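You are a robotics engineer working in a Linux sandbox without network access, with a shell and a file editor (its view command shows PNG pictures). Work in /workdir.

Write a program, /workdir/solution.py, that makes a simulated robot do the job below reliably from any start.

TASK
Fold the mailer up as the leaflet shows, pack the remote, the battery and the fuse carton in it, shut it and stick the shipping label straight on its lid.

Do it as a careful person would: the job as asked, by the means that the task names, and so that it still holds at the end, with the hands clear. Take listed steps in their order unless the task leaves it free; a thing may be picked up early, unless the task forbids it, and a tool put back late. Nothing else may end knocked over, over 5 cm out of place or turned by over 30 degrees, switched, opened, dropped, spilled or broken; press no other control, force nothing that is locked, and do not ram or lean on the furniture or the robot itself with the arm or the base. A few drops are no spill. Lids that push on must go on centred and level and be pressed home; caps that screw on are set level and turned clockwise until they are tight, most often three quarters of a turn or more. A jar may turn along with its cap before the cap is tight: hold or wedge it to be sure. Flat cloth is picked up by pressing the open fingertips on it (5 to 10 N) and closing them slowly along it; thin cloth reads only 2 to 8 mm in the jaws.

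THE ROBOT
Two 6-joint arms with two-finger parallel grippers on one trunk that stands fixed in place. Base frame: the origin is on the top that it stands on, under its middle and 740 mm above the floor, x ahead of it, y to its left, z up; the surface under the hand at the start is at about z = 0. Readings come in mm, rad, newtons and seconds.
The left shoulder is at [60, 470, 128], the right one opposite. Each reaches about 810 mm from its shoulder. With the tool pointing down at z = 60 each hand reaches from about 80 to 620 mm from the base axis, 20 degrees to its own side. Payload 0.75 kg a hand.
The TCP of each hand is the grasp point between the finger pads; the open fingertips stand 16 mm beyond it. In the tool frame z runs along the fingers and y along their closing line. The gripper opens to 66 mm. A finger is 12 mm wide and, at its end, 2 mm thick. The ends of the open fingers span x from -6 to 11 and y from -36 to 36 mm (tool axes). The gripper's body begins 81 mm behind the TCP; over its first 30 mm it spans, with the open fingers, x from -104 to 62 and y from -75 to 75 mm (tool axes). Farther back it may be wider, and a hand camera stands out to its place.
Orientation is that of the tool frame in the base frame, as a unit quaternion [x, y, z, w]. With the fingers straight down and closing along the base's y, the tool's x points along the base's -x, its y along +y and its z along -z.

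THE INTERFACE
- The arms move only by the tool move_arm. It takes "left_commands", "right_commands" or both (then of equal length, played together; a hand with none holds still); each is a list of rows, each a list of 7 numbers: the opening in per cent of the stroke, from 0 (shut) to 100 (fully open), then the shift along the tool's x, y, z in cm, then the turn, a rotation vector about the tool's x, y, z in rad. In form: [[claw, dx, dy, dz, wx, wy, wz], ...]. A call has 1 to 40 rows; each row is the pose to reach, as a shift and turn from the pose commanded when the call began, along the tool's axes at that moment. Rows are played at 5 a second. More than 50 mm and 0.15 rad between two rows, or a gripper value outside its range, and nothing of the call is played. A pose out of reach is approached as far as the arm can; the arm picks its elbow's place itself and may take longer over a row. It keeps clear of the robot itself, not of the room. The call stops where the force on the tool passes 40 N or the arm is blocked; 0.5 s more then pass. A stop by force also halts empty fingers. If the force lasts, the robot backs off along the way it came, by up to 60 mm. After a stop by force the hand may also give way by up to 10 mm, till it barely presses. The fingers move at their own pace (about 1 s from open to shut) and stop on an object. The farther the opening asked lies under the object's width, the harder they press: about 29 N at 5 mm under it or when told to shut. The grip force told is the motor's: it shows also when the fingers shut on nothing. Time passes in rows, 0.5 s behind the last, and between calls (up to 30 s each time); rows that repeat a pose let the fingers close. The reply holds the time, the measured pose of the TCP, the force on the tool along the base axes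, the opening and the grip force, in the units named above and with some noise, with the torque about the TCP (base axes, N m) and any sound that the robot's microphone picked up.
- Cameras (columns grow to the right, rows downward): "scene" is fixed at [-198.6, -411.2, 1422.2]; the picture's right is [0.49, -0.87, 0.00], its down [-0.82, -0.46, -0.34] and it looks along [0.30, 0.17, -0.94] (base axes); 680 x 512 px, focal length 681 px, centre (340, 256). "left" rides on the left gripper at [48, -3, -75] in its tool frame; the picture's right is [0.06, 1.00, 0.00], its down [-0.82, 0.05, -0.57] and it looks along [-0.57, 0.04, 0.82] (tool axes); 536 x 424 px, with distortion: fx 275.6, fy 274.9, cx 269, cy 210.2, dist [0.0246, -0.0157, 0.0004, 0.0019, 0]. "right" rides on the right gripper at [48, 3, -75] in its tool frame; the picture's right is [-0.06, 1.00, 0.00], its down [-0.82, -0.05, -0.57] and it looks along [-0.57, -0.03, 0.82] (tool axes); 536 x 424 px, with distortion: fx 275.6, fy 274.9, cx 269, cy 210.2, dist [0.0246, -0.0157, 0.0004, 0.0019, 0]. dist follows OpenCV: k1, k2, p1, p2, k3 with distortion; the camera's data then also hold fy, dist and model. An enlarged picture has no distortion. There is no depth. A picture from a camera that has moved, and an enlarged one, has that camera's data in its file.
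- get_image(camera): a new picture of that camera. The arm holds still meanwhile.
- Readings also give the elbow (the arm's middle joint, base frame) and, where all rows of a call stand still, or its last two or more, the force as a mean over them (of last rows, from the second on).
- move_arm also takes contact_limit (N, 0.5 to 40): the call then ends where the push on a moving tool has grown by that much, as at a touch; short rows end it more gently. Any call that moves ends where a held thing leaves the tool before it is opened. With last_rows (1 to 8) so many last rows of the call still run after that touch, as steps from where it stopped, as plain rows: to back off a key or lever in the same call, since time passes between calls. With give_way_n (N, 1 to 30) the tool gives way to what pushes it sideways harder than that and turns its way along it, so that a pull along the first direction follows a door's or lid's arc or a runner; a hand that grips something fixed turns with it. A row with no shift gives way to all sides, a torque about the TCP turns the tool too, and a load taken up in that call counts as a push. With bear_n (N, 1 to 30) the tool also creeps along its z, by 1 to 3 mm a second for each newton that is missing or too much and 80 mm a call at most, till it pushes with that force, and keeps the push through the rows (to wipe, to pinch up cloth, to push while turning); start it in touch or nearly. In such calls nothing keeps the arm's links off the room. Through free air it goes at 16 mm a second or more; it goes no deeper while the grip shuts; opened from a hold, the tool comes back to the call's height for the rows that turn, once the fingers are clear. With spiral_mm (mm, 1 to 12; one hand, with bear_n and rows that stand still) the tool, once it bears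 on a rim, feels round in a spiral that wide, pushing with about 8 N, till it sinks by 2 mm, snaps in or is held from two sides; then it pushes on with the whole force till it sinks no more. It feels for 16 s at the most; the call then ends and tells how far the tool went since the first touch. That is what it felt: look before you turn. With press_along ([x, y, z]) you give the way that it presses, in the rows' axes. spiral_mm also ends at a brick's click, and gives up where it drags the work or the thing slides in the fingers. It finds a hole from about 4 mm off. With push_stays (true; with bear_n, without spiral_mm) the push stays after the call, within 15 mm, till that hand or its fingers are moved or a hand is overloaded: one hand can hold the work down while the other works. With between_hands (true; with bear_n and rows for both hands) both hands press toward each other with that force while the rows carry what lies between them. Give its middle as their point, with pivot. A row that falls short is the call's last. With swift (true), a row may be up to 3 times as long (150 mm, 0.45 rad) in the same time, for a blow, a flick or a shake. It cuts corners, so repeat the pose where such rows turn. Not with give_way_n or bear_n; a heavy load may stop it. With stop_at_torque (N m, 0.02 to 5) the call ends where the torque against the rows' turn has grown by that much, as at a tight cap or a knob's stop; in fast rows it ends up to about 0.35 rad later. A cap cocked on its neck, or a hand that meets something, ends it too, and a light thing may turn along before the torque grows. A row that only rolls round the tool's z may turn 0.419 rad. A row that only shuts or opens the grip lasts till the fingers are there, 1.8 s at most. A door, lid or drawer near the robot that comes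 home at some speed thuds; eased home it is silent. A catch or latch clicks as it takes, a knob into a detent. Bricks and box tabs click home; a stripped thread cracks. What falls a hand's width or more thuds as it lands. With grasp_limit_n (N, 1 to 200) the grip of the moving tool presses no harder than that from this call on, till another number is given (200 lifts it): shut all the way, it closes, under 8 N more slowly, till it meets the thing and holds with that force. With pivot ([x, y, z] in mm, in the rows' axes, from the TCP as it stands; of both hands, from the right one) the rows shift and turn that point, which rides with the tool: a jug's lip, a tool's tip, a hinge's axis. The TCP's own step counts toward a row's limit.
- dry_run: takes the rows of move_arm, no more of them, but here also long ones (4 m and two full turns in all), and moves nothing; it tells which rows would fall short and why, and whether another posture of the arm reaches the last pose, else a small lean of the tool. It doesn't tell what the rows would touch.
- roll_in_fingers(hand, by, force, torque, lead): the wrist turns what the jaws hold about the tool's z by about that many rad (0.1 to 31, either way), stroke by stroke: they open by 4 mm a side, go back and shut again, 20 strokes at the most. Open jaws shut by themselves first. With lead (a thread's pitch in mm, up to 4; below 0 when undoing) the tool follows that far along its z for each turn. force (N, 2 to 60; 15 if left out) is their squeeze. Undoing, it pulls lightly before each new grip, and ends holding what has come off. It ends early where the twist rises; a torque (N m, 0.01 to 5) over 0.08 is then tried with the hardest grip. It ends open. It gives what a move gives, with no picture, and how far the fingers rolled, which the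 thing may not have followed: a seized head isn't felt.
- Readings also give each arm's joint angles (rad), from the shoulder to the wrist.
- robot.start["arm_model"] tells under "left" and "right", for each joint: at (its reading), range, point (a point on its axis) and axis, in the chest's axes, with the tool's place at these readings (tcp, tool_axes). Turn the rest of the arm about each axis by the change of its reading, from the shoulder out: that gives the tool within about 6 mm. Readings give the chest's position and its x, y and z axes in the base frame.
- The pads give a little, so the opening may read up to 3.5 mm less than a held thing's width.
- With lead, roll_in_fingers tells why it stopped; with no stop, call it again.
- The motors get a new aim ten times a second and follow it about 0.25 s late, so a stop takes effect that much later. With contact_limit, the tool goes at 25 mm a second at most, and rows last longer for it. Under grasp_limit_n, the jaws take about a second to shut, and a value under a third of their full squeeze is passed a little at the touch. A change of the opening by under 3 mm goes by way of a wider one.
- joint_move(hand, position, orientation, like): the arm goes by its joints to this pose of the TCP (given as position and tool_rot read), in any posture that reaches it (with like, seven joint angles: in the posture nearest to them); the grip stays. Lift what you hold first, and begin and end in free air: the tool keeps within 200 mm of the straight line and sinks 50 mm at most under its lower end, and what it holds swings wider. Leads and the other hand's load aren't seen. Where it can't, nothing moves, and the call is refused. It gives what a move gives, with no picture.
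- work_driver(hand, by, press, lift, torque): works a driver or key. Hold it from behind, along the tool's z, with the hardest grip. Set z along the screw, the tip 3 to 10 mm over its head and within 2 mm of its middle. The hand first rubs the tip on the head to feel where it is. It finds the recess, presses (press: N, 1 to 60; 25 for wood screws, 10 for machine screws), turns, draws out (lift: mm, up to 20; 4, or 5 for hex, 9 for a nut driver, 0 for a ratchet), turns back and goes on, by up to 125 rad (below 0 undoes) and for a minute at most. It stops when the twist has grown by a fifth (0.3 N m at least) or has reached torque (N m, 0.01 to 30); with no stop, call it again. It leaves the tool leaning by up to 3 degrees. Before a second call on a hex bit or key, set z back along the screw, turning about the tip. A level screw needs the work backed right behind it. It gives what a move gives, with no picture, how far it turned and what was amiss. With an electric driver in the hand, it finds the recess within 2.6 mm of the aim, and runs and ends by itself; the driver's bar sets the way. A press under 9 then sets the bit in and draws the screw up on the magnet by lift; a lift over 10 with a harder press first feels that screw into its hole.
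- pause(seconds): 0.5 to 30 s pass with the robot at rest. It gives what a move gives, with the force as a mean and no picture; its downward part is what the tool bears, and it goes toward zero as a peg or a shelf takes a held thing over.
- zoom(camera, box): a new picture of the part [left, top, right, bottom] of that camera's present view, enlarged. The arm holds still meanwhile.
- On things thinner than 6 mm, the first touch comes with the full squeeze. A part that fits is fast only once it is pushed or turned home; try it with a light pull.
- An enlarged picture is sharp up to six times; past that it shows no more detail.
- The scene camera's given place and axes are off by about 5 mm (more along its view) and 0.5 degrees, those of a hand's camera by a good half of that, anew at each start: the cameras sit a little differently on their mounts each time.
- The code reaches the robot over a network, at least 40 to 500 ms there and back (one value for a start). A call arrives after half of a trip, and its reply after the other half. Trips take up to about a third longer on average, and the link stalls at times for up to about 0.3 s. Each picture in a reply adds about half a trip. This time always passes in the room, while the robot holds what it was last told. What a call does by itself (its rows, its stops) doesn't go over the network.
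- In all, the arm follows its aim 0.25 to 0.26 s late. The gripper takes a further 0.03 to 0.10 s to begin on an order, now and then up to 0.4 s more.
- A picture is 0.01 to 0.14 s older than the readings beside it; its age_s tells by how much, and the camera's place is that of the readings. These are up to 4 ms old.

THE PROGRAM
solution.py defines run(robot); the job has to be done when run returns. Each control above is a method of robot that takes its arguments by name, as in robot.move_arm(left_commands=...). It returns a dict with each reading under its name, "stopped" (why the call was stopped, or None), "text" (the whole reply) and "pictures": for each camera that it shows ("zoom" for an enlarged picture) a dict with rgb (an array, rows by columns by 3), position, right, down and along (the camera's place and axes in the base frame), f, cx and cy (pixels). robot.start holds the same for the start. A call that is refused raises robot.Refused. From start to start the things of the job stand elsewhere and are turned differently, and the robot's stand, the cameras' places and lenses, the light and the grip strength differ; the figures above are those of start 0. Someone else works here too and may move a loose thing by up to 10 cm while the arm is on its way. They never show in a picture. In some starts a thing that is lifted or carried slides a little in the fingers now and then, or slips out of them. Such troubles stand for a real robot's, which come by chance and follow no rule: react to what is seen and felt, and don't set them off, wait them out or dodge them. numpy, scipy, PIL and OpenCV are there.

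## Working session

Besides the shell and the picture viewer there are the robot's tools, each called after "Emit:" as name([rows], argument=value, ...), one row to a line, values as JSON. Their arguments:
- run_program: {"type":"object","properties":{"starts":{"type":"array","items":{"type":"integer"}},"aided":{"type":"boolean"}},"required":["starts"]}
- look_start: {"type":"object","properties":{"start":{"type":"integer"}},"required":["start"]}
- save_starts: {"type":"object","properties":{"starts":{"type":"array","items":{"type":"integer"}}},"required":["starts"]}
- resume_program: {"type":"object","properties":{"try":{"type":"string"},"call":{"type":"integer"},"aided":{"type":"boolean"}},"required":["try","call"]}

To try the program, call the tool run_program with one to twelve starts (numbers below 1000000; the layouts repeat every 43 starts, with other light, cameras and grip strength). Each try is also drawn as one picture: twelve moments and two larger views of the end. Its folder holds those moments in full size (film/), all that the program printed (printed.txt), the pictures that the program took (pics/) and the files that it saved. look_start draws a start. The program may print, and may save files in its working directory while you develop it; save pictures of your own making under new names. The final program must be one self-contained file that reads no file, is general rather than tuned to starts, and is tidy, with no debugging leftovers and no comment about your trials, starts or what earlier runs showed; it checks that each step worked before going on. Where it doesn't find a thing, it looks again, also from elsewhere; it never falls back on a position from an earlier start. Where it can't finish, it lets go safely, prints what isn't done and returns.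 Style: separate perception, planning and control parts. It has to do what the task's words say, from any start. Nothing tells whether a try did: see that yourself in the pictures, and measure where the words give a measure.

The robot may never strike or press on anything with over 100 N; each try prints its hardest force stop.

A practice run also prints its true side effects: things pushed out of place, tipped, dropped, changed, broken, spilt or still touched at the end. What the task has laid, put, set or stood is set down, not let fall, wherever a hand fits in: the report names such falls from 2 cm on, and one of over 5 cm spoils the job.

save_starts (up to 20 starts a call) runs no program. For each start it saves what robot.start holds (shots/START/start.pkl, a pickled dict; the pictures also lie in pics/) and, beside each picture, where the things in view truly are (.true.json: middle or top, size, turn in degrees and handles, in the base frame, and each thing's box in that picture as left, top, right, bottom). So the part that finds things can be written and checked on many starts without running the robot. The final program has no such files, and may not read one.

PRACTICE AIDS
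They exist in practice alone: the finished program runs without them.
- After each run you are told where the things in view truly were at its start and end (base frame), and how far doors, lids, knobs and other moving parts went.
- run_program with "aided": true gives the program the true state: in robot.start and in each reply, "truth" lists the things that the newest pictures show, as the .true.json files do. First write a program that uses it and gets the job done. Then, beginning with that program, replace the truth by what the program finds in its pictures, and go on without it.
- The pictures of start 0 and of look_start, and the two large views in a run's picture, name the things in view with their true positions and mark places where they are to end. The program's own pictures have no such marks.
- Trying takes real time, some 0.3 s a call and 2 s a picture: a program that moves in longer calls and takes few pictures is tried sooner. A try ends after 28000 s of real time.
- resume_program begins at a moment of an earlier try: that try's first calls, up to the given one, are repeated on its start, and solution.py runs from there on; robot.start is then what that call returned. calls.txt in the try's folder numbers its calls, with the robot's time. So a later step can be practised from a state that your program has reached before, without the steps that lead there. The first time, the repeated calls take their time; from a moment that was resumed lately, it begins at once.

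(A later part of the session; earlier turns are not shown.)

View /workdir/runs/042_start249/film.png

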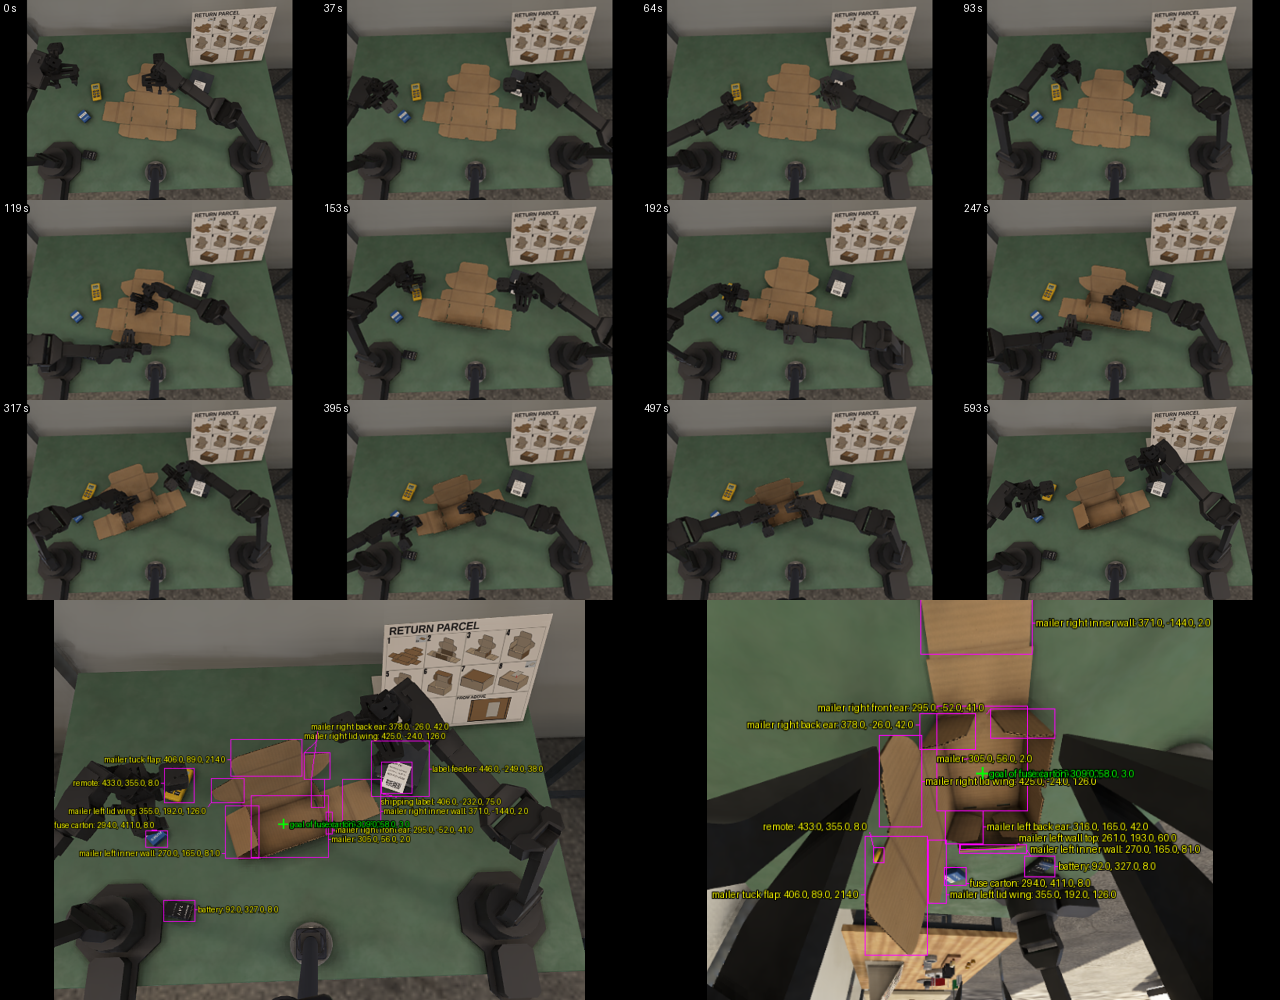

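```bash
cd /workdir; cat src/33_steps.py
```

```text
# ---- The folds. Card springs back by nearly half, so each crease is taken far past its final angle and held there.
OUTER, RIM, INNER, WING = ('outer', 1), ('rim', 1), ('inner', 1), ('wing', 1)
LATCHED = {OUTER: 90, RIM: 87, INNER: 93, ('front ear', 1): 90, ('back ear', 1): 90}
# The least angles at which a fold counts as made.
WALL_UP, WALL_STILL_UP, EAR_IN, SIDE_UP, WING_IN, TUCK_BENT, TUCK_IN = 68, 56, 70, 78, 82, 48, 76
# Slopes of the lid, from lying flat behind the box.
LID_BACK, LID_DOWN, LID_LEVEL, LID_SHUT = 80, 146, 170, 177
BACKWARD = (0, -1)


def touch(panel, point, angles, force=(0, 0, 0), **hand):
    """The way to a point of a panel, with a push; both are given as for the panel lying flat."""
    frame = panel_frame(panel, angles)
    return way(frame(point), push=frame.R @ force, **hand)


def wall_grip(angle, u):
    return touch('front', (u, -109, CARD / 2), {'front': angle}, lean=(8, 0))


def raise_front(plan, angles):
    """Pins the floor, pries the front wall's edge off the table by friction, then gets under it and folds it over."""
    pin, edge = way((-50, 32, 2.5), (30, 30), -90), vec(50, -129.5, 0)
    pry = dict(lean=(0, -10), opening=STROKE, finger=BACKWARD)

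    def under(angle, force=0, opening=STROKE):
        return touch('front', (50, -115, 0), {'front': angle}, UP * force, lean=(0, -22), opening=opening, finger=BACKWARD)

    plan.go([way((50, -138, 100), **pry)], [way((110, 20, 110), (20, 22), -90), pin.but(45)], speed=FAST)
    plan.hold(pin, 27)
    if angles['front'] < 14:
        plan.go([way(edge + (0, -6, z), **pry) for z in (20, 10)], learn=0.4)
        plan.go([way(edge + (0, v, 0), push=(0, force, -5), **pry) for v, force in ((-6, 0), (0, 0), (1, 18))], brace=0.4, speed=30)
        plan.go([touch('front', edge + (0, 1, 0.2), {'front': a}, (0, 18, 4.5 * min(1, a / 12)), **pry)
                 for a in (1.4, 5, *np.linspace(10, 55, 6))], brace=0.4, speed=50)
        plan.go([touch('front', edge - (0, 14, 0), {'front': 55}, **pry)], brace=0.4, speed=80)
    plan.go([way((50, -138, z), (0, -22), 0, STROKE, BACKWARD) for z in (55, 6)])
    plan.go([under(6)] + [under(a, min(5.5, a / 10), np.interp(a, (60, 100), (66, 36))) for a in np.linspace(25, 140, 7)]
            + [under(149, 6.5, 34)], brace=0.5, speed=80, wait=6)
    plan.go([under(a, 0, 40) for a in (128, 110, 93, 75)], brace=0.5)
    plan.expect({'front': 84})
    plan.leave([plan.worker.but(50)], [pin, pin.but(95), way((130, 20, 150), (20, 22), -90)])


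def raise_back(plan, angles):
    """Breaks the back crease by lifting the floor at the front wall, then folds wall and lid over by a wing."""
    pin, side_pin = way((60, 100, 2.5), (30, 5), -90), way((222, 10, 2.5), (22, 0), 0, STROKE)
    hook = dict(lean=(22, 18), camera=-20, opening=STROKE, finger=(0.34, 0.94))

    def grip(lift, opening, out=48):
        hinge = Frame((0, 59, CARD / 2), rot_x(-lift * DEG))
        point = hinge(panel_frame('front', angles)((45, -59 - out, CARD / 2)) - hinge.p)
        return way(point, (8, angles['front'] - 90 + lift), 0, opening, push=UP * min(lift / 6, 2.3))

    def under(angle, force=0):
        return touch(WING, (100, 215, 0), {'back': angle}, UP * force, **hook)

    if angles['back'] < 12:
        plan.go([grip(0, 40, 110), grip(0, 40)], [pin.but(110), pin.but(25)], speed=FAST)
        plan.hold(pin, 20)
        plan.go([grip(0, 0)])
        plan.go([grip(a, 0) for a in (10, 20, 32, 45)], speed=80, wait=1.5)
        plan.go([grip(30, 0), grip(20, 0).but()])
        plan.go(helper=[pin, pin.but(4), pin.but(40), side_pin.but(70)])
        plan.go([grip(10, 0).but(), grip(0, 0)], speed=60)
        plan.hold(side_pin, 25)
        plan.go([grip(0, 40)])
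        plan.go([grip(0, 40, 100)])
    else:
        plan.go(helper=[side_pin.but(100)], speed=FAST)
        plan.hold(side_pin, 25)
        plan.go([way((200, 200, 130), **hook)])
    start = max(angles['back'] - 12, 8)
    plan.go([way((125, 215, 115), **hook), way((110, 246, 95), **hook), way((110, 246, 15), **hook)])
    plan.go([under(start)] + [under(a, min(2, a / 25)) for a in np.linspace(start + 17, 151, 10)], brace=0.5, speed=120, wait=6)
    plan.go([under(a) for a in (135, 115, 95, 75)], brace=0.5)
    plan.expect({'back': 82})
    plan.leave([way((195, 105, 190), **hook)], [side_pin, side_pin.but(30)])


def fold_ears(plan, angles):
    """Pins the floor, with the hand keeping the lid back, and pushes this side's ears in with shut fingers."""
    pin, aside = way((40, 25, 2.5), (10, 10), 90), way((190, -20, 130), (22, -5), 60)
    over, low = way((45, -15, 100), (10, -5), 90), way((40, -8, 25), (10, 0), 90)
    between = way((185, -10, 110), (30, 0), 10)
    plan.go([between] * 3, [aside, over, low], speed=FAST)
    plan.hold(pin, 25)
    for wall, end, postures in (('back', 1, ((40, 30, 28), (0, -7, -8), (20, 37, 40))),
                                ('front', -1, ((0, 19, 27), (-25, -16, -2), (0, 50, 42)))):
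        ear = wall + ' ear', 1

        def behind(angle, out=None, height=20 + 4 * end, force=0):
            point = (95 + (out or np.interp(angle, (0, 60), (50, 43))), end * (59 + height), -4)
            *lean, camera = (np.interp(angle, (0, 50, 90), some) for some in postures)
            slope = 64 if wall == 'back' else np.interp(angle, (0, 20, 90, 120), (angles[wall], 82, 80, 68))
            return touch(ear, point, {ear: angle, wall: slope}, UP * force, lean=lean, camera=camera)

        if angles[ear] < EAR_IN:
            start = min(angles[ear], 40) - 28
            plan.go([behind(start + 50, 80, 88), behind(start, 72, 88), behind(start, 58, 70), behind(start, 54)], learn=0.3)
            plan.go([behind(a, force=2.3 * (a > 10)) for a in np.linspace(start + 28, 142, 9)], brace=0.5, speed=70, wait=3)
            plan.go([behind(a) for a in (125, 106, 86, 65)] + [behind(50, 65, 40), behind(40, 75, 88)], brace=0.5, speed=100)
            plan.expect({ear: 85, wall: min(angles[wall], 70)})
    plan.done.add(('ears', plan.hand))
    plan.leave([between] * 4, [pin, low, over, aside])


def under_side(outer, curl, u, force=0, v=0):
    return touch(INNER, (u, v, 0), {OUTER: outer, RIM: curl / 2, INNER: curl / 2}, UP * force,
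                 lean=(22, -8 * min(1, outer / 45)), camera=90, opening=STROKE, finger=(1, 0))


def break_side(plan, angles):
    """The helper lifts the mailer by its front wall, so that the worker gets under the side and bends it up."""
    def grip(up, opening, force=0):
        return wall_grip(88, 26).but(up, opening, -UP * force)

    found = wall_grip(angles['front'], 26)
    plan.go([way((256, -25, z), (20, 0), 90, STROKE, (1, 0)) for z in (130, 70, 8)],
            [BESIDE, found.but(50, 40), found.but(0, 40)], speed=FAST)
    for helper, speed in ((grip(0, 25), 160), (grip(0, 0), 160), (grip(30, 0), 60)):
        plan.go(helper=[helper], speed=speed)
    plan.go([under_side(4, 0, 238, v=-25)], speed=60)
    plan.go([under_side(a, 5, u, force, -25) for a, u, force in ((15, 234, 1), (30, 230, 1.5), (45, 228, 1.5), (60, 228, 1.5))],
            [grip(15, 0), grip(0, 0, 6), grip(0, 0, 7)], speed=70, wait=0.5)
    plan.go([under_side(40, 0, 228), under_side(16, 0, 234), under_side(14, 0, 262)], [grip(0, 0)])
    plan.go(helper=[grip(0, 30)])
    plan.expect({OUTER: 24, 'front': 84})
    plan.leave([plan.worker.but(60)], [grip(50, 30), BESIDE])


def pull_upright(plan, role, wall, start):
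    """One hand pinches a wall's ear and draws it down, so that the wall stands square. Gives the ways to let go."""
    ear, end = (wall + ' ear', 1), 1 if wall == 'back' else -1

    def grip(angle, opening, turned=87):
        return touch(ear, (138, end * 89, CARD / 2), {wall: angle, ear: turned},
                     lean=(1, -15 + end * (83 - angle)), camera=90 + end * (90 - turned), opening=opening)

    plan.go(**{role: [grip(max(start, 80), 34, 82).but(62), grip(start, 34, 82)]})
    plan.go(**{role: [grip(start, 0, 82)]})
    plan.go(**{role: [grip((start + 90) / 2, 0), grip(90.5, 0).but(push=-3 * UP)]}, speed=40)
    return [grip(90, 12), grip(90, 26), grip(88, 26), grip(85, 26).but(62)]


def astride(finger, u, z, lean, opening, inward=0, down=4):
    """A way with the fingers closing across a side wall, given by the outer tip (1), the inner (-1) or their middle."""
    return way((u, -2, z), (lean, -9), 88, opening, (finger, 0), (-inward, 0, -down))


OFF_SIDE = way((190, -20, 130), (15, -10), 80)


def raise_side(plan, angles):
    """Pins the floor, raises this side and bends its inner wall over the ears, to end astride the outer wall."""
    pin, outer, curl = way((50, -5, 2.5), (8, -5), 90), angles[OUTER], angles[RIM] + angles[INNER]
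    if curl > 62:
        rise = [touch(OUTER, (163, -2, -7), {OUTER: a}, lean=np.interp(a, (40, 80), (34, 20)) * vec(1, 0), camera=88,
                      opening=STROKE, finger=(1, 0)) for a in np.linspace(outer - 5, 78, 4)]
        entry = [Way(rise[0].frame.shifted(by), STROKE) for by in ((45, 0, 95), (25, 0, 35), (0, 0, 0))]
    else:
        entry = [under_side(outer - 10, curl - 6, u) for u in (262, 234)]
        entry.insert(0, entry[0].but(max(130 - entry[0].frame.p[2], 0)))
        rise = [under_side(a, curl + 5, u, 1.4) for a, u in ((30, 229), (45, 224), (60, 220), (75, 218)) if a > outer]
        rise += [astride(1, *spot) for spot in ((98, 119, 22, 40, 2, 0), (79, 114, 22, 34, 3, 1), (63, 104, 22, 34, 3, 3),
                                                (55, 89, 22, 30, 2), (54, 80, 22, 30, 1))[int(max(curl, 0) / 20):]]
        # The inner finger takes over from the outer one, near enough to the crease for that to reach round the wall.
        rise += [astride(1, 54, 80, 21, opening, 1) for opening in (20, 10, 2)] + [astride(-1, 51, 84, 10, 2, 1)]
        rise += [astride(-1, 51, 93, 6, opening, 1, 3) for opening in (2, 9, 18, 28, 38, 48, 58, 66)]
    plan.go([OFF_SIDE.but(opening=34)], [OFF_SIDE, pin.but(98)], speed=FAST)
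    plan.hold(pin, 25)
    for wall in ('front', 'back'):
        if angles[wall] < 77 and curl <= 62:
            plan.go(pull_upright(plan, 'worker', wall, angles[wall]))
    plan.go(entry[:2], speed=FAST)
    plan.go(entry[2:] + rise, brace=0.5, speed=85)
    plan.go([astride(-1, 52, 80, 20, 66), astride(-1, 50, 78, 19, 56)], brace=0.5, speed=60, within=12)
    plan.go(helper=[pin, pin.but(6), way((70, -8, 90), (8, -8), 90)] + [OFF_SIDE] * int(angles['outer', -1] > SIDE_UP))


def latch_side(plan):
    """Pinches the double wall and rocks it, bearing down, till the tabs click in; then presses the rim home."""
    plan.go([astride(0, 95, 27, 4, 0)])
    plan.go([astride(0, 95, 27, 4, 0, down=force) for force in (14, 24)])
    plan.go([astride(0, 95, 27, -12, 0, down=24)], turn=0.3, till_clicks=2)
    for z in (25, 23, 21):
        plan.go([astride(0, 95, z, lean, 0, down=24) for lean in (7, -12)], turn=0.4, till_clicks=2)
    plan.go([astride(0, 95, 25, -5, 18, down=0)])
    plan.go([astride(0, 95, z, 2, 30, down=0) for z in (25, 92)])
    rim = way((93, -18, 74), (11, -6))
    plan.go([rim.but(14)], learn=0.3)
    plan.go([rim.but(1), rim.but(push=-UP * 15), rim.but(push=-UP * 27)], speed=40, wait=0.4)
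    plan.go([rim.but(1), rim.but(30)])


def roll_side(plan, angles):
    """Rolls this side over the ears and latches it. The ears fit under the rim only while their walls stand square."""
    way_out = []
    if angles[OUTER] > SIDE_UP:
        plan.go([OFF_SIDE.but(opening=44)] + [astride(0, 88, z, 4, 44, down=0) for z in (100, 27)], learn=0.3)
    else:
        raise_side(plan, angles)
        if angles['outer', -1] <= SIDE_UP:
            plan.go(helper=pull_upright(plan, 'helper', 'front', np.clip(angles['front'], 78, 85)))
            way_out = pull_upright(plan, 'helper', 'back', 78) + [OFF_SIDE]
        plan.go([astride(-1, *spot) for spot in ((50, 70, 18, 52), (52, 62, 13, 48), (54, 54, 8, 45), (57, 46, 4, 42), (59, 36, 2, 40))], speed=50)
    plan.go([astride(-1, *spot) for spot in ((65, 29, 2, 34), (73, 26, 2, 26), (81, 26, 3, 18), (88, 27, 4, 12))], speed=50)
    latch_side(plan)
    plan.expect({**LATCHED, 'front': 86, 'back': 85})
    plan.done.add(('latched', plan.hand))
    plan.leave(helper=way_out)


def hold_box(plan, worker, force=26):
    """The helper pins the box, by the floor or once packed by a rim, while the worker comes near. Gives its way back."""
    if 'packed' in plan.done:
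        pin = way((93, -10, 73), (47, 9), -90, push=(-4, 0, 0))
        near = [way((200, -20, 140), (25, 8), -90), way((125, -10, 97), (47, 9), -90)]
    else:
        pin = way((5, -13, 2.5), (2, -8), 90)
        near = [way((190, -65, 130), (15, -8), 90), way((15, -65, 100), (2, -8), 90), pin.but(92)]
    plan.go(worker, near, speed=FAST)
    plan.hold(pin, force)
    return [pin.but(), pin.but(15), *near[::-1]]


def fold_wing(plan, angles):
    """Pushes this side's wing in with one finger and pinches it against the lid."""
    def behind(angle, opening=STROKE, out=47, force=0):
        give = np.interp(angle, (60, 115), (1, 0)) * (force > 0)  # back wall and lid bend forward under the push
        bent = {'back': angles['back'] + (91 - angles['back']) * give, 'lid': angles['lid'] + 12 * give, WING: angle}
        return touch(WING, (87.2 + out, np.interp(angle, (60, 115), (184, 194)), 0), bent, UP * force,
                     lean=(55, 8), opening=opening, finger=BACKWARD)

    start, between = angles[WING], way((220, 10, 150), (25, 8), 0, STROKE)
    way_back = hold_box(plan, [between, behind(min(start + 30, 45), out=110)])
    plan.go([behind(start - 25, out=90), behind(start - 25, out=54)], learn=0.3)
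    plan.go([behind(a, force=3.5 * (a > start)) for a in np.linspace(start, 115, 7)], brace=0.5, speed=70)
    plan.go([behind(a, 48 * np.sin(a * DEG) + 5 + (160 - a) * 0.3) for a in np.linspace(125, 160, 5)], speed=50, wait=1.5)
    plan.go([behind(140, 50), behind(120), behind(100), behind(80), behind(60, out=70), behind(40, out=110)], brace=0.5, speed=110)
    plan.expect({WING: 91})
    plan.leave([between], way_back)


def lean_lid(plan, angles):
    """Bends the lid back, so that its wings leave the way into the box free."""
    def on_flap(slope, force=0, u=55):
        return touch('tuck', (u, 268, CARD + 1), {'back': 84, 'lid': slope - 84}, -UP * force, lean=(20, -14))

    start = angles['back'] + angles['lid']
    way_back = hold_box(plan, [on_flap(start + 10, u=u).but(up) for u, up in ((150, 25), (150, 25), (55, 8))])
    plan.go([on_flap(slope, 2) for slope in np.linspace(start, 40, 5)], brace=0.5, speed=100, wait=1)
    plan.go([on_flap(slope) for slope in (55, 70, 86)], brace=0.5)
    plan.expect({'back': 86, 'lid': -16})
    plan.leave([on_flap(86, u=150).but(25)], way_back)


def on_tuck(rise, tuck, out, lean, force=0, back=90, u=-45):
    """The way to the tuck flap's outer face, for the lid standing `rise` degrees above level."""
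    return touch('tuck', (u, 244.5 + out, -1), {'back': back, 'lid': 180 - back - rise, 'tuck': tuck}, UP * force, lean=lean)


def crease_lid(plan, angles):
    """Lays the lid down and bends the tuck flap over the front wall and then on by its edge."""
    def on_edge(rise, tuck, lean, ahead=0):
        edge = panel_frame('tuck', {'back': 90, 'lid': 90 - rise, 'tuck': tuck})((-45, 309.3, 0))
        return way(edge - (0, 22 * np.tan((27 + lean) * DEG) + 1.5 + ahead, 22), (32, lean), push=vec(0, 3.5, -1) * (not ahead))

    start, bent = 180 - angles['back'] - angles['lid'], angles['tuck']
    behind = [on_tuck(start + 9, bent, 50, (38, 12), 0, angles['back'], u) for u in (140, 15)]
    way_back = hold_box(plan, [way((220, 80, 220), (25, 10)), *behind])
    plan.go([on_tuck(rise, bent, np.interp(rise, (0, 90), (42, 50)), (32 + rise / 15, rise / 4 - 10), 2, u=min(rise * 0.66 - 45, 15))
             for rise in (110, 100, 90, 80, 70, 60, 48, 36, 24, 12, 2) if rise < start + 5], brace=1, speed=80)
    plan.go([on_tuck(rise, max(tuck, bent), 48, (32, -12), 6) for rise, tuck in ((2, 20), (3, 40), (5, 60))], brace=1, speed=50, wait=1.5)
    plan.go([on_tuck(rise, tuck, 48, (32, -5)) for rise, tuck in ((4, 35), (15, 25), (30, 22), (42, 20))], brace=1, speed=120)
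    plan.go([on_edge(50, 20, 0, 25), on_edge(34, 28, 8, 20)], brace=1, speed=120)
    plan.go([on_edge(*stage) for stage in ((34, 34, 8), (38, 55, 5), (44, 75, 0), (50, 95, -5), (56, 114, -8))], brace=1, speed=45, wait=1.5)
    plan.go([on_edge(52, 90, -8, 1), on_edge(47, 66, -8, 1), on_edge(47, 60, -10, 20)], brace=1, speed=100)
    plan.expect({'lid': 45, 'tuck': 61})
    plan.leave([way((130, -115, 160), (25, -8))], way_back)


def tuck_in(plan, angles):
    """Folds the tuck flap under and lowers the lid till the flap is behind the front wall."""
    start, bent = 180 - angles['back'] - angles['lid'], angles['tuck']
    way_back = hold_box(plan, [on_tuck(start, bent - 25, 49, (32, -10), 0, angles['back'], u) for u in (120, -62)], 30)
    # Only friction draws the lid down, so the flap is kept slanted; it is pushed close to the pin, or the box would turn.
    plan.go([on_tuck(rise, tuck, 49, (30, np.interp(tuck - rise, (30, 85), (-10, -24))), max(tuck - bent, 0) / 10, 84, -62)
             for rise, tuck in ((start, bent), (46, 85), (43, 103), (39, 111), (31, 107), (22, 101))], brace=0.7, speed=45)
    plan.go([on_tuck(23, 85, 42, (32, -22), 0, 88, -62), way((-30, -95, 110), (20, -15))], brace=0.7)
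    plan.expect({'lid': 80, 'tuck': 95})
    plan.leave([way((120, -95, 170), (15, -10))], way_back)


def press_lid(plan, angles):
    """Pushes the lid home."""
    def on_lid(rise, force=0):
        return touch('lid', (0, 229.5, -1), {'back': 86, 'lid': 94 - rise}, UP * force, lean=(15, 0))

    start = 180 - angles['back'] - angles['lid']
    way_back = hold_box(plan, [on_lid(start + 12).but(20), on_lid(start + 8)], 20)
    plan.go([on_lid(rise) for rise in np.linspace(start, 3, 3)], speed=60)
    plan.go([on_lid(-1, 10)], wait=2)
    plan.expect({'lid': 181 - angles['back'], 'tuck': 84})
    plan.leave([on_lid(0), on_lid(0).but(50)], way_back)


def next_step(mailer):
    """The leaflet's first step that is still to do and the hands that may do it; None when it is time to pack or to label."""
    angles = mailer.angles
    open_sides = [hand for hand in HANDS if ('latched', hand) not in mailer.done]
    for wall, step in (('front', raise_front), ('back', raise_back)):
        ears_out = max(angles[wall + ' ear', s] for s in (1, -1)) < 30
        if len(open_sides) == 2 and ears_out and angles[wall] < WALL_UP:
            return step, HANDS
    for hand in open_sides:
        least = EAR_IN - 12 * (('ears', hand) in mailer.done)
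        if min(angles[ear, SIDE[hand]] for ear in ('front ear', 'back ear')) < least and angles['outer', SIDE[hand]] < 14:
            return fold_ears, [hand]
    if open_sides:
        raised = [hand for hand in open_sides if angles['outer', SIDE[hand]] >= 14]
        return (roll_side, raised) if raised else (break_side, open_sides)
    for hand in HANDS:
        if angles['wing', SIDE[hand]] < WING_IN and angles['lid'] < 30:
            return fold_wing, [hand]
    slope = angles['back'] + angles['lid']
    if 'packed' not in mailer.done:
        return (lean_lid, HANDS) if slope > LID_BACK else (None, ())
    # A lid that stays level hides its flap, and would spring up if that were not in.
    if slope < LID_DOWN or (slope < LID_LEVEL and angles['tuck'] < TUCK_IN):
        return (tuck_in if angles['tuck'] > TUCK_BENT else crease_lid), HANDS
    if slope < LID_SHUT:
        return press_lid, HANDS
    return (press_label, HANDS) if 'label laid' in mailer.done and 'label pressed' not in mailer.done else (None, ())


def next_plans(mailer):
    step, hands = next_step(mailer)
    plans = [Plan(hand, mailer.done) for hand in hands]
    for plan in plans:
        step(plan, as_seen_by(plan.hand, mailer.angles))
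    return plans
```

```bash
cd /workdir; cat tools/mv.sh; tools/mv.sh 042_start249 55 70 'F|B' ; tools/mv.sh 042_start249 157 230 'F|B|oL|rL|iL|beL|feL'
```

```text
#!/bin/bash
# mv.sh run_start from to [parts regex]
awk -v a=$2 -v b=$3 '/^#/{n=substr($1,2)+0; if(n>=a&&n<=b)print}' /workdir/runs/$1/moves.txt | python3 -c "
import sys,re
for l in sys.stdin:
    a,b=l.split('|'); a=re.sub(r'-?\d+\.\d*',lambda m:str(round(float(m[0]))),a); a=re.sub(r' \d+s \w*:',' :',a).replace(' ]',']')
    print(a.strip(),'|',*re.findall(r'\[.*\] \S+',b.replace(',','')),*re.findall(r'\b(?:${4:-[a-zA-Z]+})-?\d+',b))"
#56 :1139 l[-49 -105 104] e[1 1 -2] F[-5 -1 -1] w66 r[-50 32 49] e[0 0 1] F[9 -5 0] w0 | [256 60 2] -97
#57 :1140 r[-50 32 15] e[0 0 0] F[-2 1 3] w0 | [256 60 2] -97
#58 :1140 r[-51 31 5] e[0 -1 3] F[-3 -1 24] w0 | [256 60 2] -97
#59 :1142 l[-51 -102 14] e[-1 2 -2] F[2 0 3] w66 | [256 60 2] -97
#60 :1143 l[-51 -96 5] e[-1 0 0] F[-11 -21 8] w66 r[-50 31 5] e[0 -1 3] F[-5 8 26] w0 | [256 60 2] -97
#61 :1144 l[-51 -66 64] e[-1 1 0] F[0 -11 5] w66 r[-50 32 5] e[0 0 3] F[4 0 22] w0 | [257 59 2] -97 F55
#62 :1146 l[-49 -77 75] e[1 -1 -1] F[-1 0 -3] w66 r[-50 32 5] e[0 0 3] F[2 -4 20] w0 | [257 59 2] -97 F24
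#63 :1147 l[-51 -108 16] e[-2 0 -2] F[2 0 2] w66 | [257 59 2] -97 F24
#64 :1148 l[-50 0 42] e[0 0 0] F[0 -1 2] w33 r[-51 33 7] e[0 0 0] F[0 0 -1] w0 | [258 59 2] -97 F141
#65 :1898 l[-50 -2 173] e[0 -2 3] F[0 1 -4] w46 r[-51 33 171] e[0 0 1] F[10 -5 -3] w12 | [299 50 2] -101 F74
#66 :1965 l[-232 13 253] e[-2 -2 3] F[2 5 1] w66 r[231 14 250] e[1 -1 0] F[-6 3 4] w66 | [299 50 2] -101 F74
#69 :1965 l[-231 14 253] e[-1 -1 3] F[-1 -5 -4] w66 r[231 14 251] e[0 -1 0] F[5 -3 -4] w66 | [299 50 2] -101 F74
#158 :1280 l[-190 -20 129] e[0 0 -1] F[0 0 3] w34 r[49 -5 103] e[-1 0 2] F[7 -8 -3] w0 | [304 73 2] -70 F74 B67 feL82
#159 :1281 r[48 -5 17] e[-2 0 2] F[-1 2 2] w0 | [304 73 2] -70 F74 B67 oL24 feL82
#160 :1281 r[50 -6 3] e[0 -1 1] F[-3 3 20] w0 | [304 73 2] -70 F74 B67 oL24 feL82
#161 :1250 l[-100 -26 43] e[1 0 1] F[1 1 3] w34 | [304 73 2] -70 F74 B67 oL24 beL79 feL82
#162 :1251 l[-100 -26 42] e[0 0 0] F[-1 1 6] w2 | [304 73 2] -70 F74 B67 oL24 beL79 feL82
#163 :1252 l[-97 -16 32] e[1 0 0] F[-6 -1 3] w2 | [304 73 2] -70 F90 B67 oL24 beL79 feL87
#164 :1284 l[-97 -19 98] e[0 0 1] F[1 0 -3] w26 | [304 73 2] -70 F74 B67 oL24 beL79 feL82
#165 :1250 l[-102 30 45] e[-1 -1 -1] F[0 0 2] w34 | [304 73 2] -70 F74 B67 oL24 beL79 feL82
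#166 :1251 l[-101 31 44] e[0 0 -2] F[-1 0 4] w2 | [304 73 2] -70 F74 B67 oL24 beL81 feL82
#167 :1252 l[-98 15 29] e[0 -1 -2] F[3 2 2] w2 | [304 73 2] -70 F74 B90 oL24 beL86 feL82
#168 :1284 l[-97 18 98] e[0 -1 1] F[0 -1 -4] w27 | [304 73 2] -70 F74 B80 oL24 beL80 feL82
#169 :1285 l[-227 -1 47] e[0 -1 -2] F[0 0 3] w66 | [304 73 2] -70 F74 B80 oL24 feL82
#170 :1286 l[-83 -3 89] e[1 0 0] F[6 0 0] w66 r[50 -6 3] e[0 -1 1] F[-1 2 21] w0 | [304 73 2] -70 F73 B78 oL82 rL65 iL16 beL88 feL87
#171 :1287 l[-78 -3 69] e[-2 -1 0] F[-4 0 5] w56 r[50 -6 3] e[0 -1 1] F[-2 0 20] w0 | [304 73 2] -70 F73 B78 oL86 rL68 iL24 beL88 feL97
#172 :1288 r[69 -7 87] e[-1 1 -3] F[-1 2 -3] w0 | [304 73 2] -70 F73 B78 oL86 rL68 iL23 beL88 feL99
#173 :1250 r[101 -24 41] e[0 0 1] F[0 1 3] w34 | [304 73 2] -70 F73 B78 oL86 rL68 iL23 beL88 feL99
#174 :1251 r[101 -24 40] e[0 0 0] F[-1 -1 5] w2 | [304 73 2] -70 F73 B78 oL86 rL68 iL23 beL88 feL99
#175 :1252 r[97 -16 32] e[-1 0 1] F[5 -7 2] w2 | [304 72 2] -70 F86 B78 oL86 rL70 iL22 beL88 feL89
#176 :1314 r[97 -19 94] e[0 0 -3] F[0 1 -3] w26 | [304 72 2] -70 F76 B78 oL86 rL70 iL22 beL88 feL88
#177 :1250 r[101 24 41] e[0 0 1] F[-1 2 2] w34 | [304 72 2] -70 F76 B78 oL86 rL70 iL22 beL88 feL88
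#178 :1251 r[102 22 37] e[1 -2 -3] F[1 -2 1] w2 | [305 71 2] -70 F76 B78 oL85 rL71 iL21 beL88 feL88
#179 :1252 r[98 16 33] e[1 1 2] F[-4 7 5] w2 | [307 71 4] -70 oL85 rL70 iL25 beL89 feL88
#180 :1316 l[-77 -2 38] e[2 0 2] F[-5 0 4] w40 | [306 71 3] -70 F76 B88 oL90 rL50 iL91 beL90 feL92
#181 :1317 l[-88 -2 34] e[6 0 8] F[7 -1 7] w22 | [304 73 2] -71 F77 B85 oL90 rL46 iL114 beL90 feL89
#182 :1293 l[-91 -2 33] e[4 0 6] F[4 0 2] w15 | [304 73 2] -71 F77 B85 oL90 rL50 iL119 beL90 feL90
#183 :1294 l[-92 -2 33] e[3 0 6] F[1 0 21] w14 | [304 73 2] -71 F78 B85 oL90 rL53 iL118 beL90 feL90
#184 :1295 l[-97 -2 31] e[-2 0 4] F[-17 -1 25] w13 | [304 73 2] -71 F79 B85 oL90 rL57 iL122 beL90 feL90
#185 :1297 l[-97 -3 24] e[-2 -1 -1] F[-16 0 19] w13 | [304 73 2] -71 F80 B85 oL90 rL58 iL121 beL90 feL90
#186 :1297 l[-97 -4 21] e[-2 -2 -2] F[-16 -2 18] w14 | [303 73 2] -71 F81 B85 oL90 rL59 iL120 beL90 feL90
#187 :1297 l[-97 -5 17] e[-2 -3 -4] F[-15 -1 13] w14 | [303 72 2] -70 F81 B85 oL90 rL60 iL120 beL90 feL90
#188 :1298 l[-95 -3 25] e[0 -1 0] F[6 1 1] w18 | [307 77 2] -74 F82 B85 oL90 rL55 iL117 beL90 feL90
#189 :1299 l[-94 -2 93] e[1 0 1] F[0 0 -4] w30 | [305 74 2] -73 F74 B85 oL50 rL38 iL71 beL82 feL82
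#190 :1301 l[-93 -18 89] e[0 0 1] F[6 1 -1] w0 | [305 74 2] -73 F74 B85 oL50 rL38 iL71 beL82 feL82
#192 :1302 l[-92 -18 78] e[1 0 4] F[4 2 25] w0 | [305 74 2] -73 F74 B85 oL51 rL36 iL78 beL83 feL86
#193 :1303 l[-92 -19 106] e[1 -1 2] F[2 0 -2] w0 | [305 74 2] -73 F74 B85 oL50 rL36 iL72 feL82
#194 :1321 l[-231 16 253] e[-1 1 3] F[1 0 -2] w66 r[230 15 252] e[0 0 2] F[3 -9 -6] w66 | [305 75 2] -73 B80 oL50 rL36 iL72 beL80
#197 :1280 l[-191 -20 129] e[-1 0 -1] F[-1 1 3] w34 r[51 -4 103] e[1 1 2] F[6 -7 -2] w0 | [305 75 2] -73 F74 B80 oL50 rL36 iL72
#198 :1281 r[50 -5 16] e[0 0 2] F[0 2 2] w0 | [305 75 2] -73 F74 B80 rL36 iL72
#199 :1281 r[51 -5 3] e[1 0 1] F[-4 3 22] w0 | [305 75 2] -73 F74 B80 oL50 rL36 iL72
#200 :1285 l[-148 -3 93] e[-1 -2 -1] F[1 1 3] w66 | [305 75 2] -73 F74 B80 oL50 rL36 iL72 feL82
#201 :1286 l[-90 -2 74] e[-1 -1 0] F[-7 -1 -2] w66 r[51 -5 3] e[1 0 1] F[-3 3 23] w0 | [305 75 2] -73 F74 B79 oL72 rL38 iL70 beL84 feL83
#202 :1287 l[-79 -4 65] e[-3 -2 -4] F[-6 -1 -1] w56 r[51 -5 3] e[1 0 1] F[-4 3 22] w0 | [305 75 2] -73 F73 B78 oL85 rL37 iL70 beL88 feL88
#203 :1288 r[70 -8 85] e[0 0 -5] F[1 0 -4] w0 | [308 67 2] -72 F73 B77 oL77 rL37 iL70 beL86 feL85
#204 :1250 r[102 -23 40] e[1 0 0] F[-2 1 2] w34 | [308 67 2] -72 F73 B77 oL77 rL37 iL70 beL86 feL85
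#205 :1251 r[102 -23 39] e[1 1 -1] F[-1 1 8] w2 | [308 72 2] -72 F73 B77 oL82 rL37 iL70 beL87 feL87
#206 :1252 r[98 -15 31] e[1 0 0] F[7 -6 3] w2 | [308 72 2] -72 F86 B76 oL81 rL37 iL70 beL87 feL88
#207 :1314 r[98 -19 94] e[0 0 -4] F[0 1 -3] w26 | [310 66 2] -72 F76 B76 oL75 rL38 iL71 beL85 feL85
#208 :1250 r[100 24 41] e[0 0 1] F[-1 1 3] w34 | [310 66 2] -72 F76 B76 oL75 rL38 iL71 beL85 feL85
#209 :1251 r[102 25 39] e[1 1 0] F[-1 1 2] w2 | [308 70 2] -71 F75 B77 oL80 rL38 iL71 beL87 feL86
#210 :1252 r[99 17 35] e[2 1 4] F[-3 5 7] w2 | [309 70 4] -71 oL79 rL38 iL71 beL88 feL86
#212 :1316 l[-77 -2 34] e[2 0 -1] F[-3 0 2] w40 | [307 72 2] -72 F75 B85 oL89 rL37 iL106 beL89 feL89
#213 :1317 l[-87 -2 34] e[7 0 7] F[11 1 8] w25 | [305 75 2] -72 F76 B85 oL90 rL40 iL116 beL90 feL89
#214 :1293 l[-89 -2 34] e[6 0 7] F[9 1 7] w24 | [305 76 2] -73 F76 B85 oL90 rL42 iL115 beL90 feL89
#215 :1294 l[-92 -2 32] e[3 0 5] F[0 2 20] w17 | [305 76 2] -73 F77 B85 oL90 rL47 iL120 beL90 feL90
#216 :1295 l[-98 -2 29] e[-3 0 2] F[-19 -2 23] w14 | [306 75 2] -72 F78 B85 oL90 rL56 iL123 beL90 feL90
#217 :1297 l[-98 -2 25] e[-3 0 0] F[-13 0 25] w14 | [306 75 2] -72 F79 B85 oL90 rL57 iL122 beL90 feL90
#218 :1297 l[-98 -1 22] e[-3 1 -1] F[-18 0 19] w14 | [306 75 2] -72 F80 B85 oL90 rL58 iL122 beL90 feL90
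#219 :1297 l[-98 -2 18] e[-3 0 -3] F[-17 -1 18] w14 | [306 75 2] -72 F81 B85 oL90 rL59 iL121 beL90 feL90
#220 :1298 l[-93 -3 23] e[2 -1 -2] F[7 1 -1] w19 | [308 76 2] -74 F81 B84 oL90 rL53 iL118 beL90 feL90
#221 :1299 l[-93 -3 92] e[2 -1 0] F[0 0 -3] w30 | [309 77 2] -74 F74 B84 oL50 rL33 iL74 beL82 feL82
#222 :1301 l[-93 -18 87] e[0 0 -1] F[5 1 0] w0 | [309 77 2] -74 F74 B85 oL50 rL33 iL74 beL82 feL82
#224 :1302 l[-90 -18 78] e[3 0 4] F[7 2 27] w0 | [309 77 2] -74 F74 B85 oL52 rL30 iL84 beL82 feL88
#225 :1303 l[-92 -19 104] e[1 -1 0] F[2 0 -3] w0 | [309 77 2] -74 F74 B85 oL50 rL30 iL74 feL82
#226 :1321 l[-230 15 252] e[0 0 2] F[1 0 -2] w65 r[230 17 250] e[0 2 0] F[4 -9 -5] w66 | [309 77 2] -74 B81 oL50 rL30 iL74 beL80
#229 :1280 l[-190 -21 127] e[0 -1 -3] F[-1 0 2] w34 r[51 -3 101] e[0 2 0] F[8 -6 -2] w0 | [309 77 2] -74 F74 B81 oL50 rL30 iL74
#230 :1281 r[50 -3 15] e[0 2 0] F[-1 1 3] w0 | [309 77 2] -74 F74 B81 rL30 iL74
```

```bash
cd /workdir; for d in runs/040_* runs/042_*; do echo -n "$(basename $d) "; grep -A6 raise_front $d/out.txt | grep -o ' F[0-9]*' | head -1 | tr '\n' ' '; grep -c 'passed its limit' $d/out.txt | tr '\n' ' '; grep 'raise_front:' $d/moves.txt | grep ' F1[34]' | sed 's/.* r\[/r[/; s/e\[[^]]*\]//g' | cut -c1-90; done; cat src/40_control.py
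```

```text
040_start172  F84 0 r[51 5 42]  F[2 -5 7] w35 l[50 33 4]  F[-1 -1 23] w0 | [312, 60, 2] -84 t0 F143 feR-18
040_start174  F84 0 r[51 4 41]  F[-1 -2 8] w34 l[50 33 4]  F[1 2 21] w0 | [306, 54, 2] -84 t0 F144 feR-20
040_start177  F86 0 r[-48 35 5]  F[-3 3 23] w0 | [295, -73, 2] -96 t0 F144 feL-22
040_start183  F85 0 r[51 3 41]  F[6 -7 6] w35 l[50 31 4]  F[4 2 24] w0 | [303, 71, 2] -84 t0 F143 feR-19 feL-1
040_start185  F85 0 r[50 2 41]  F[3 -6 6] w34 l[49 35 5]  F[3 3 24] w0 | [307, 74, 2] -83 t0 F144 feR-19
040_start188  F85 0 r[50 4 40]  F[-2 -3 8] w34 l[48 35 5]  F[1 3 24] w0 | [305, 104, 2] -91 t0 F144 feR-19
040_start189  F86 0 r[50 4 41]  F[2 -4 6] w34 l[50 33 4]  F[5 5 26] w0 | [307, 64, 2] -84 t0 F145 feR-22 feL-2
040_start190  F85 0 r[50 5 38]  F[-2 -2 8] w34 l[48 36 5]  F[5 6 26] w0 | [301, 75, 2] -77 t0 F145 feR-24
040_start198  F85 3 r[50 2 42]  F[2 -5 8] w35 l[48 35 4]  F[4 4 25] w0 | [290, 91, 2] -84 t0 F144 feR-22
040_start205  F84 0 r[51 3 40]  F[6 -8 6] w35 l[49 31 4]  F[-2 -1 25] w0 | [301, 63, 2] -79 t0 F143 feR-19
040_start209  F86 1 r[50 4 41]  F[0 -4 6] w34 l[47 35 4]  F[-2 2 25] w0 | [232, -67, 2] -82 t0 F144 feR-22 feL
040_start212  F86 0 r[-50 35 5]  F[5 0 24] w0 | [240, 92, 2] -103 t0 F145 feR-23 feL-23
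042_start172  F85 0 r[51 5 41]  F[-1 -3 9] w34 l[49 33 4]  F[-1 0 23] w0 | [312, 61, 2] -84 t0 F144 feR-20
042_start174  F84 0 r[50 4 42]  F[2 -5 6] w35 l[50 33 4]  F[3 4 23] w0 | [307, 56, 2] -84 t0 F143 feR-19
042_start185  F85 0 r[51 4 40]  F[6 -6 5] w35 l[49 35 6]  F[0 0 24] w0 | [306, 75, 2] -83 t0 F144 feR-22
042_start189  F85 0 r[50 4 41]  F[2 -6 6] w34 l[50 33 4]  F[5 3 22] w0 | [307, 65, 2] -84 t0 F144 feR-21 feL-2
042_start198  F86 0 r[50 2 41]  F[4 -6 6] w35 l[50 31 5]  F[1 2 26] w0 | [306, 75, 2] -91 t0 F145 feR-22 feL-2
042_start205  F84 0 r[50 2 41]  F[7 -8 6] w34 l[49 32 4]  F[0 -1 24] w0 | [301, 62, 2] -79 t0 F143 feR-18
042_start209  F87 0 r[50 4 39]  F[0 -5 7] w34 l[50 37 5]  F[-2 0 24] w0 | [245, -66, 2] -82 t0 F146 feR-25 feL
042_start216  F85 0 r[50 5 41]  F[3 -5 5] w34 l[49 33 4]  F[0 1 22] w0 | [308, 64, 2] -84 t0 F144 feR-20 feL-2
042_start235  F84 0 r[50 4 42]  F[6 -6 5] w35 l[49 35 5]  F[4 4 24] w0 | [307, 66, 2] -84 t0 F143 feR-18
042_start236  F85 0 r[50 2 41]  F[8 -7 5] w35 l[50 35 5]  F[-2 0 23] w0 | [304, 63, 2] -85 t0 F144 feR-22
042_start244  F85 0 r[50 4 42]  F[3 -7 6] w35 l[50 32 5]  F[3 3 24] w0 | [307, 61, 2] -78 t0 F143 feR-19
042_start249  F74 2 r[-51 33 7]  F[0 0 -1] w0 | [258, 59, 2] -97 t0 F141 feR-11 feL-11
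# ======================================================================
# Control
# ======================================================================
class Blocked(Exception):
    """A force, or the end of their reach, stopped the hands."""


class CannotGoOn(Exception):
    """The job can't be finished."""


class Arm:
    """Turns true hand frames into commands, allowing for the joints' errors, friction and give."""
    PLAY = vec(2.8, 16, 9.2, 3.3, 4, 3.3) / 1000
    STIFFNESS = vec(170, 270, 320, 65, 200, 50) * 1000
    ENDS = vec(-3.03, -1.79, 0.05, -3.03, -1.81, -3.03), vec(3.03, 1.21, 3.08, 3.03, 2.18, 3.03)

    def __init__(self, hand, reply):
        self.hand, self.model = hand, ArmModel(hand)
        self.read(reply)
        self.mount = self.told_mount = (self.tcp @ Frame(TIP)).inverse() @ View(reply['pictures'][hand]).frame
        self.sent = self.tcp
        self.aim = Way(self.frame, min(self.width, STROKE))
        self.wanted, self.lean, self.bias = self.q, np.zeros(6), np.zeros(6)

    def read(self, reply):
        self.tcp = Frame(reply[self.hand + '_position'], Rotation.from_quat(reply[self.hand + '_tool_rot']).as_matrix())
        self.q = inverse(self.hand, self.tcp)
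        self.width = reply[self.hand + '_width']

    @property
    def frame(self):
        return self.model.frame(self.q)

    def command(self, way):
        q = self.model.angles(way.frame)
        give = np.zeros(6)
        if way.push.any():
            here = forward(self.hand, q)(TIP)
            levers = np.array([forward(self.hand, q + d)(TIP) - here for d in np.eye(6) * 1e-4]) / 1e-4
            give = levers @ way.push / self.STIFFNESS
        pressing_in_place = way.push.any() and np.allclose(q, self.wanted, atol=1e-6)
        self.lean = np.clip(self.lean + (q - self.wanted) / 0.0015, -1, 1) * (not pressing_in_place)
        self.wanted = q
        out = np.linalg.norm((way.frame((0, 0, -150)) - SHOULDER[self.hand])[:2])
        sag = vec(0, (400 - out) * 3e-5, 0, 0, 0, 0)
        return forward(self.hand, np.clip(q + self.lean * self.PLAY + give + sag - self.bias, *self.ENDS))

    def camera(self, q):
        return self.model.frame(q) @ self.model.camera_turn @ self.mount

    def by_joints(self, ways, room):
        """The same ways with others between them, so that each joint turns evenly."""
        route = [self.aim]
        for goal in ways:
            ends = route[-1].frame, goal.frame
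            a, b = map(self.model.angles, ends)
            count = int(np.abs(b - a).max() / 0.14) + 2
            for q, z in zip(np.linspace(a, b, count)[1:-1], np.linspace(ends[0].p[2], ends[1].p[2], count)[1:-1]):
                frame = self.model.frame(q)
                route.append(room.cleared(Way(frame.shifted(UP * max(z - frame.p[2], 0)), goal.opening)))
            route.append(goal)
        return route[1:]

    def rest(self):
        """The command that leaves the joints where they are, with no pull against their friction."""
        self.lean = np.zeros(6)
        return self.command(self.aim)

    def rows(self, commands):
        steps = [(self.sent.inverse() @ w.frame, np.clip(w.opening / STROKE, 0, 1) * 100) for w in commands]
        return [[float(x) for x in (claw, *step.p / 10, *rot_vector(step.R))] for step, claw in steps]


ROW_LIMITS = vec(49, 0.146)


def step_size(a, b, limits):
    step = a.frame.inverse() @ b.frame
    return max(vec(np.linalg.norm(step.p), np.linalg.norm(rot_vector(step.R))) / limits)


def rows_between(last, goal, limits):
    return max(1, int(np.ceil(max(step_size(last[hand], goal[hand], limits) for hand in HANDS) - 0.02)))


class Rig:
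    """Both arms, the cameras and the microphone."""

    def __init__(self, robot):
        self.robot, self.clicks, self.room = robot, 0, Room()
        self.arms = {hand: Arm(hand, robot.start) for hand in HANDS}
        self.scene = View(robot.start['pictures']['scene'])

    def __getitem__(self, hand):
        return self.arms[hand]

    def commands(self, ways, speed, turn):
        """Each hand's commanded frame and opening, row by row."""
        rows, legs = [], max(map(len, ways.values()), default=1)
        for i in range(legs):
            last = {hand: self[hand].aim for hand in HANDS}
            goal = {hand: ways[hand][i] if i < len(ways.get(hand, ())) else last[hand] for hand in HANDS}
            count = rows_between(last, goal, (speed / 5, turn / 5))
            eased = [count - 0.45, count - 0.13] if i == legs - 1 and rows_between(last, goal, (9, 0.04)) > count else []
            for k in vec(*range(1, count), *eased, count) / count:
                rows.append({})
                for hand, arm in self.arms.items():
                    a, b = last[hand], goal[hand]
                    arm.aim = Way(a.frame.toward(b.frame, k), b.opening, a.push + (b.push - a.push) * k)
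                    rows[-1][hand] = Way(arm.command(arm.aim) if hand in ways else arm.rest(), b.opening)
        return rows

    def within_limits(self, rows):
        """The row last sent and these, with others between them where a step is longer than the robot takes."""
        fine = [{hand: Way(self[hand].sent, 0) for hand in HANDS}]
        for row in rows:
            last, parts = fine[-1], rows_between(fine[-1], row, ROW_LIMITS)
            fine += [{hand: Way(last[hand].frame.toward(w.frame, (i + 1) / parts), w.opening) for hand, w in row.items()}
                     for i in range(parts)]
        return fine

    def play(self, rows):
        """Plays the rows. Where a call ends early for a harmless reason, the next one takes up from there."""
        while rows:
            rows = self.within_limits(rows)
            reply = self.robot.move_arm(**{hand + '_commands': self[hand].rows([row[hand] for row in rows[1:41]]) for hand in HANDS})
            self.clicks += (reply.get('heard') or '').count('click')
            let_go = re.search(r'stopped in row (\d+).*left the tool', reply['text'])
            short = re.findall(r'(left|right) hand out of reach.*?row (\d+).*?short by ([\d.]+) mm and ([\d.]+) rad', reply['text'])
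            played = max(1, int(let_go[1]) - 1) if let_go else int(short[0][1]) if short else min(40, len(rows) - 1)
            missed = {hand: max(vec(float(shift), float(turn)) / ROW_LIMITS) for hand, _, shift, turn in short}
            for hand, arm in self.arms.items():
                arm.read(reply)
                before, last = rows[played - 1][hand], rows[played][hand]
                share = min(missed.get(hand, 0) / max(step_size(before, last, ROW_LIMITS), 1e-6), 1)
                arm.sent = arm.tcp if reply['stopped'] else last.frame.toward(before.frame, share)
            if (reply['stopped'] and not let_go) or max(missed.values(), default=0) > 0.45:
                for arm in self.arms.values():
                    arm.wanted, arm.aim = arm.q, Way(arm.frame, arm.aim.opening)
                raise Blocked(reply['stopped'] or 'a pose is out of reach')
            rows = rows[played + 1:]

    def move(self, ways, speed=160, turn=0.68, learn=0, wait=0, by_joints=False, till_clicks=np.inf, within=np.inf):
        """Takes the hands through their ways together, at mm and rad a second; learns that share of the final error."""
        if self.clicks >= till_clicks:
            return
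        if by_joints:
            ways = {hand: self[hand].by_joints(some, self.room) for hand, some in ways.items()}
        self.play(self.commands(ways, speed, turn))
        for arm in map(self.arms.get, ways):
            if np.linalg.norm(arm.frame.p - arm.aim.frame.p) > within:
                raise Blocked(f'the {arm.hand} hand missed its place')
            if not arm.aim.push.any():
                arm.bias += learn * np.clip(arm.q - arm.wanted, -0.015, 0.015)
        if wait:
            self.play(self.commands({}, speed, turn) * int(wait * 5))

    def perform(self, moves, frame=Frame()):
        """Makes the moves and tells whether all were made. Blocked hands that have pushed on nothing yet go back as they came."""
        trail = [{hand: [self[hand].aim] for hand in HANDS}]
        try:
            for ways, how in moves:
                placed = {hand: [w.placed(frame) for w in some] for hand, some in ways.items()}
                self.move(placed, **how)
                trail.append(placed)
            return True
        except Blocked:
            if any(w.push.any() for ways in trail for some in ways.values() for w in some):
                self.let_go()
                return False
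        for ways in reversed(trail):
            self.move({hand: some[::-1] for hand, some in ways.items()}, by_joints=True)
        return False

    def has_room(self, hand, ways):
        """Whether the robot would let a hand go through these ways, and a little nearer to its body still."""
        arm = self[hand]
        route = arm.by_joints([near_shoulder(hand, ways[0], 220)], self.room)[::-2][::-1]
        route += [w.placed(Frame(4 * unit((SHOULDER[hand] - w.frame.p) * (1, 1, 0)))) for w in ways]
        rows = arm.rows([Way(forward(hand, arm.model.angles(w.frame)), w.opening) for w in route])
        return "robot's body" not in self.robot.dry_run(**{hand + '_commands': rows})['text']

    def swing(self, hand, *ways, learn=0):
        """Takes one hand through free air, if need be by a detour on which it can turn freely."""
        try:
            self.move({hand: ways}, FAST, 0.73, learn, by_joints=True)
        except Blocked:
            detour = [near_shoulder(hand, w, max(w.frame.p[2], 170)) for w in (self[hand].aim, ways[0])]
            self.move({hand: [*detour, *ways]}, FAST, 0.73, learn, by_joints=True)

    def let_go(self):
        """Both hands ease off, open a little and rise; one by one and away from their shoulders, if that is refused."""
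        def rising(hand, out):
            here = Way(self[hand].frame, min(self[hand].width + 12, STROKE))
            clear = here.placed(Frame(out * unit((here.frame.p - SHOULDER[hand]) * (1, 1, 0)))).but(out)
            return [clear] * 3 + [clear.but(max(170 - clear.frame.p[2], 0))]

        try:
            self.move({hand: rising(hand, 0) for hand in HANDS}, 80)
        except Blocked:
            for hand in HANDS:
                with suppress(Blocked):
                    self.move({hand: rising(hand, 20)}, 80)

    def look(self, hand):
        """A view from a hand's camera, with the frame that it truly has."""
        arm = self[hand]
        view = View(self.robot.get_image(camera=hand)['pictures'][hand])
        view.hand, view.q = hand, inverse(hand, view.frame @ arm.told_mount.inverse() @ Frame(-TIP))
        view.frame = arm.camera(view.q)
        if arm.mount is not arm.told_mount:
            self.hide_fingers(view)
        return view

    def hide_fingers(self, view):
        arm = self[view.hand]
        for finger in both_fingers(FINGER, arm.width):
            view.hide((view.frame @ arm.mount.inverse())(finger))

    def overview(self):
        """The scene camera's view of the table, enlarged."""
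        at = self.scene.project(corners((-60, 700), (-600, 600), [0]))
        height, width = self.scene.free.shape
        box = [int(x) for x in (*np.maximum(at.min(0), 0), *np.minimum(at.max(0), (width, height)))]
        return View(self.robot.zoom(camera='scene', box=box)['pictures']['zoom'], self.scene.frame)
```

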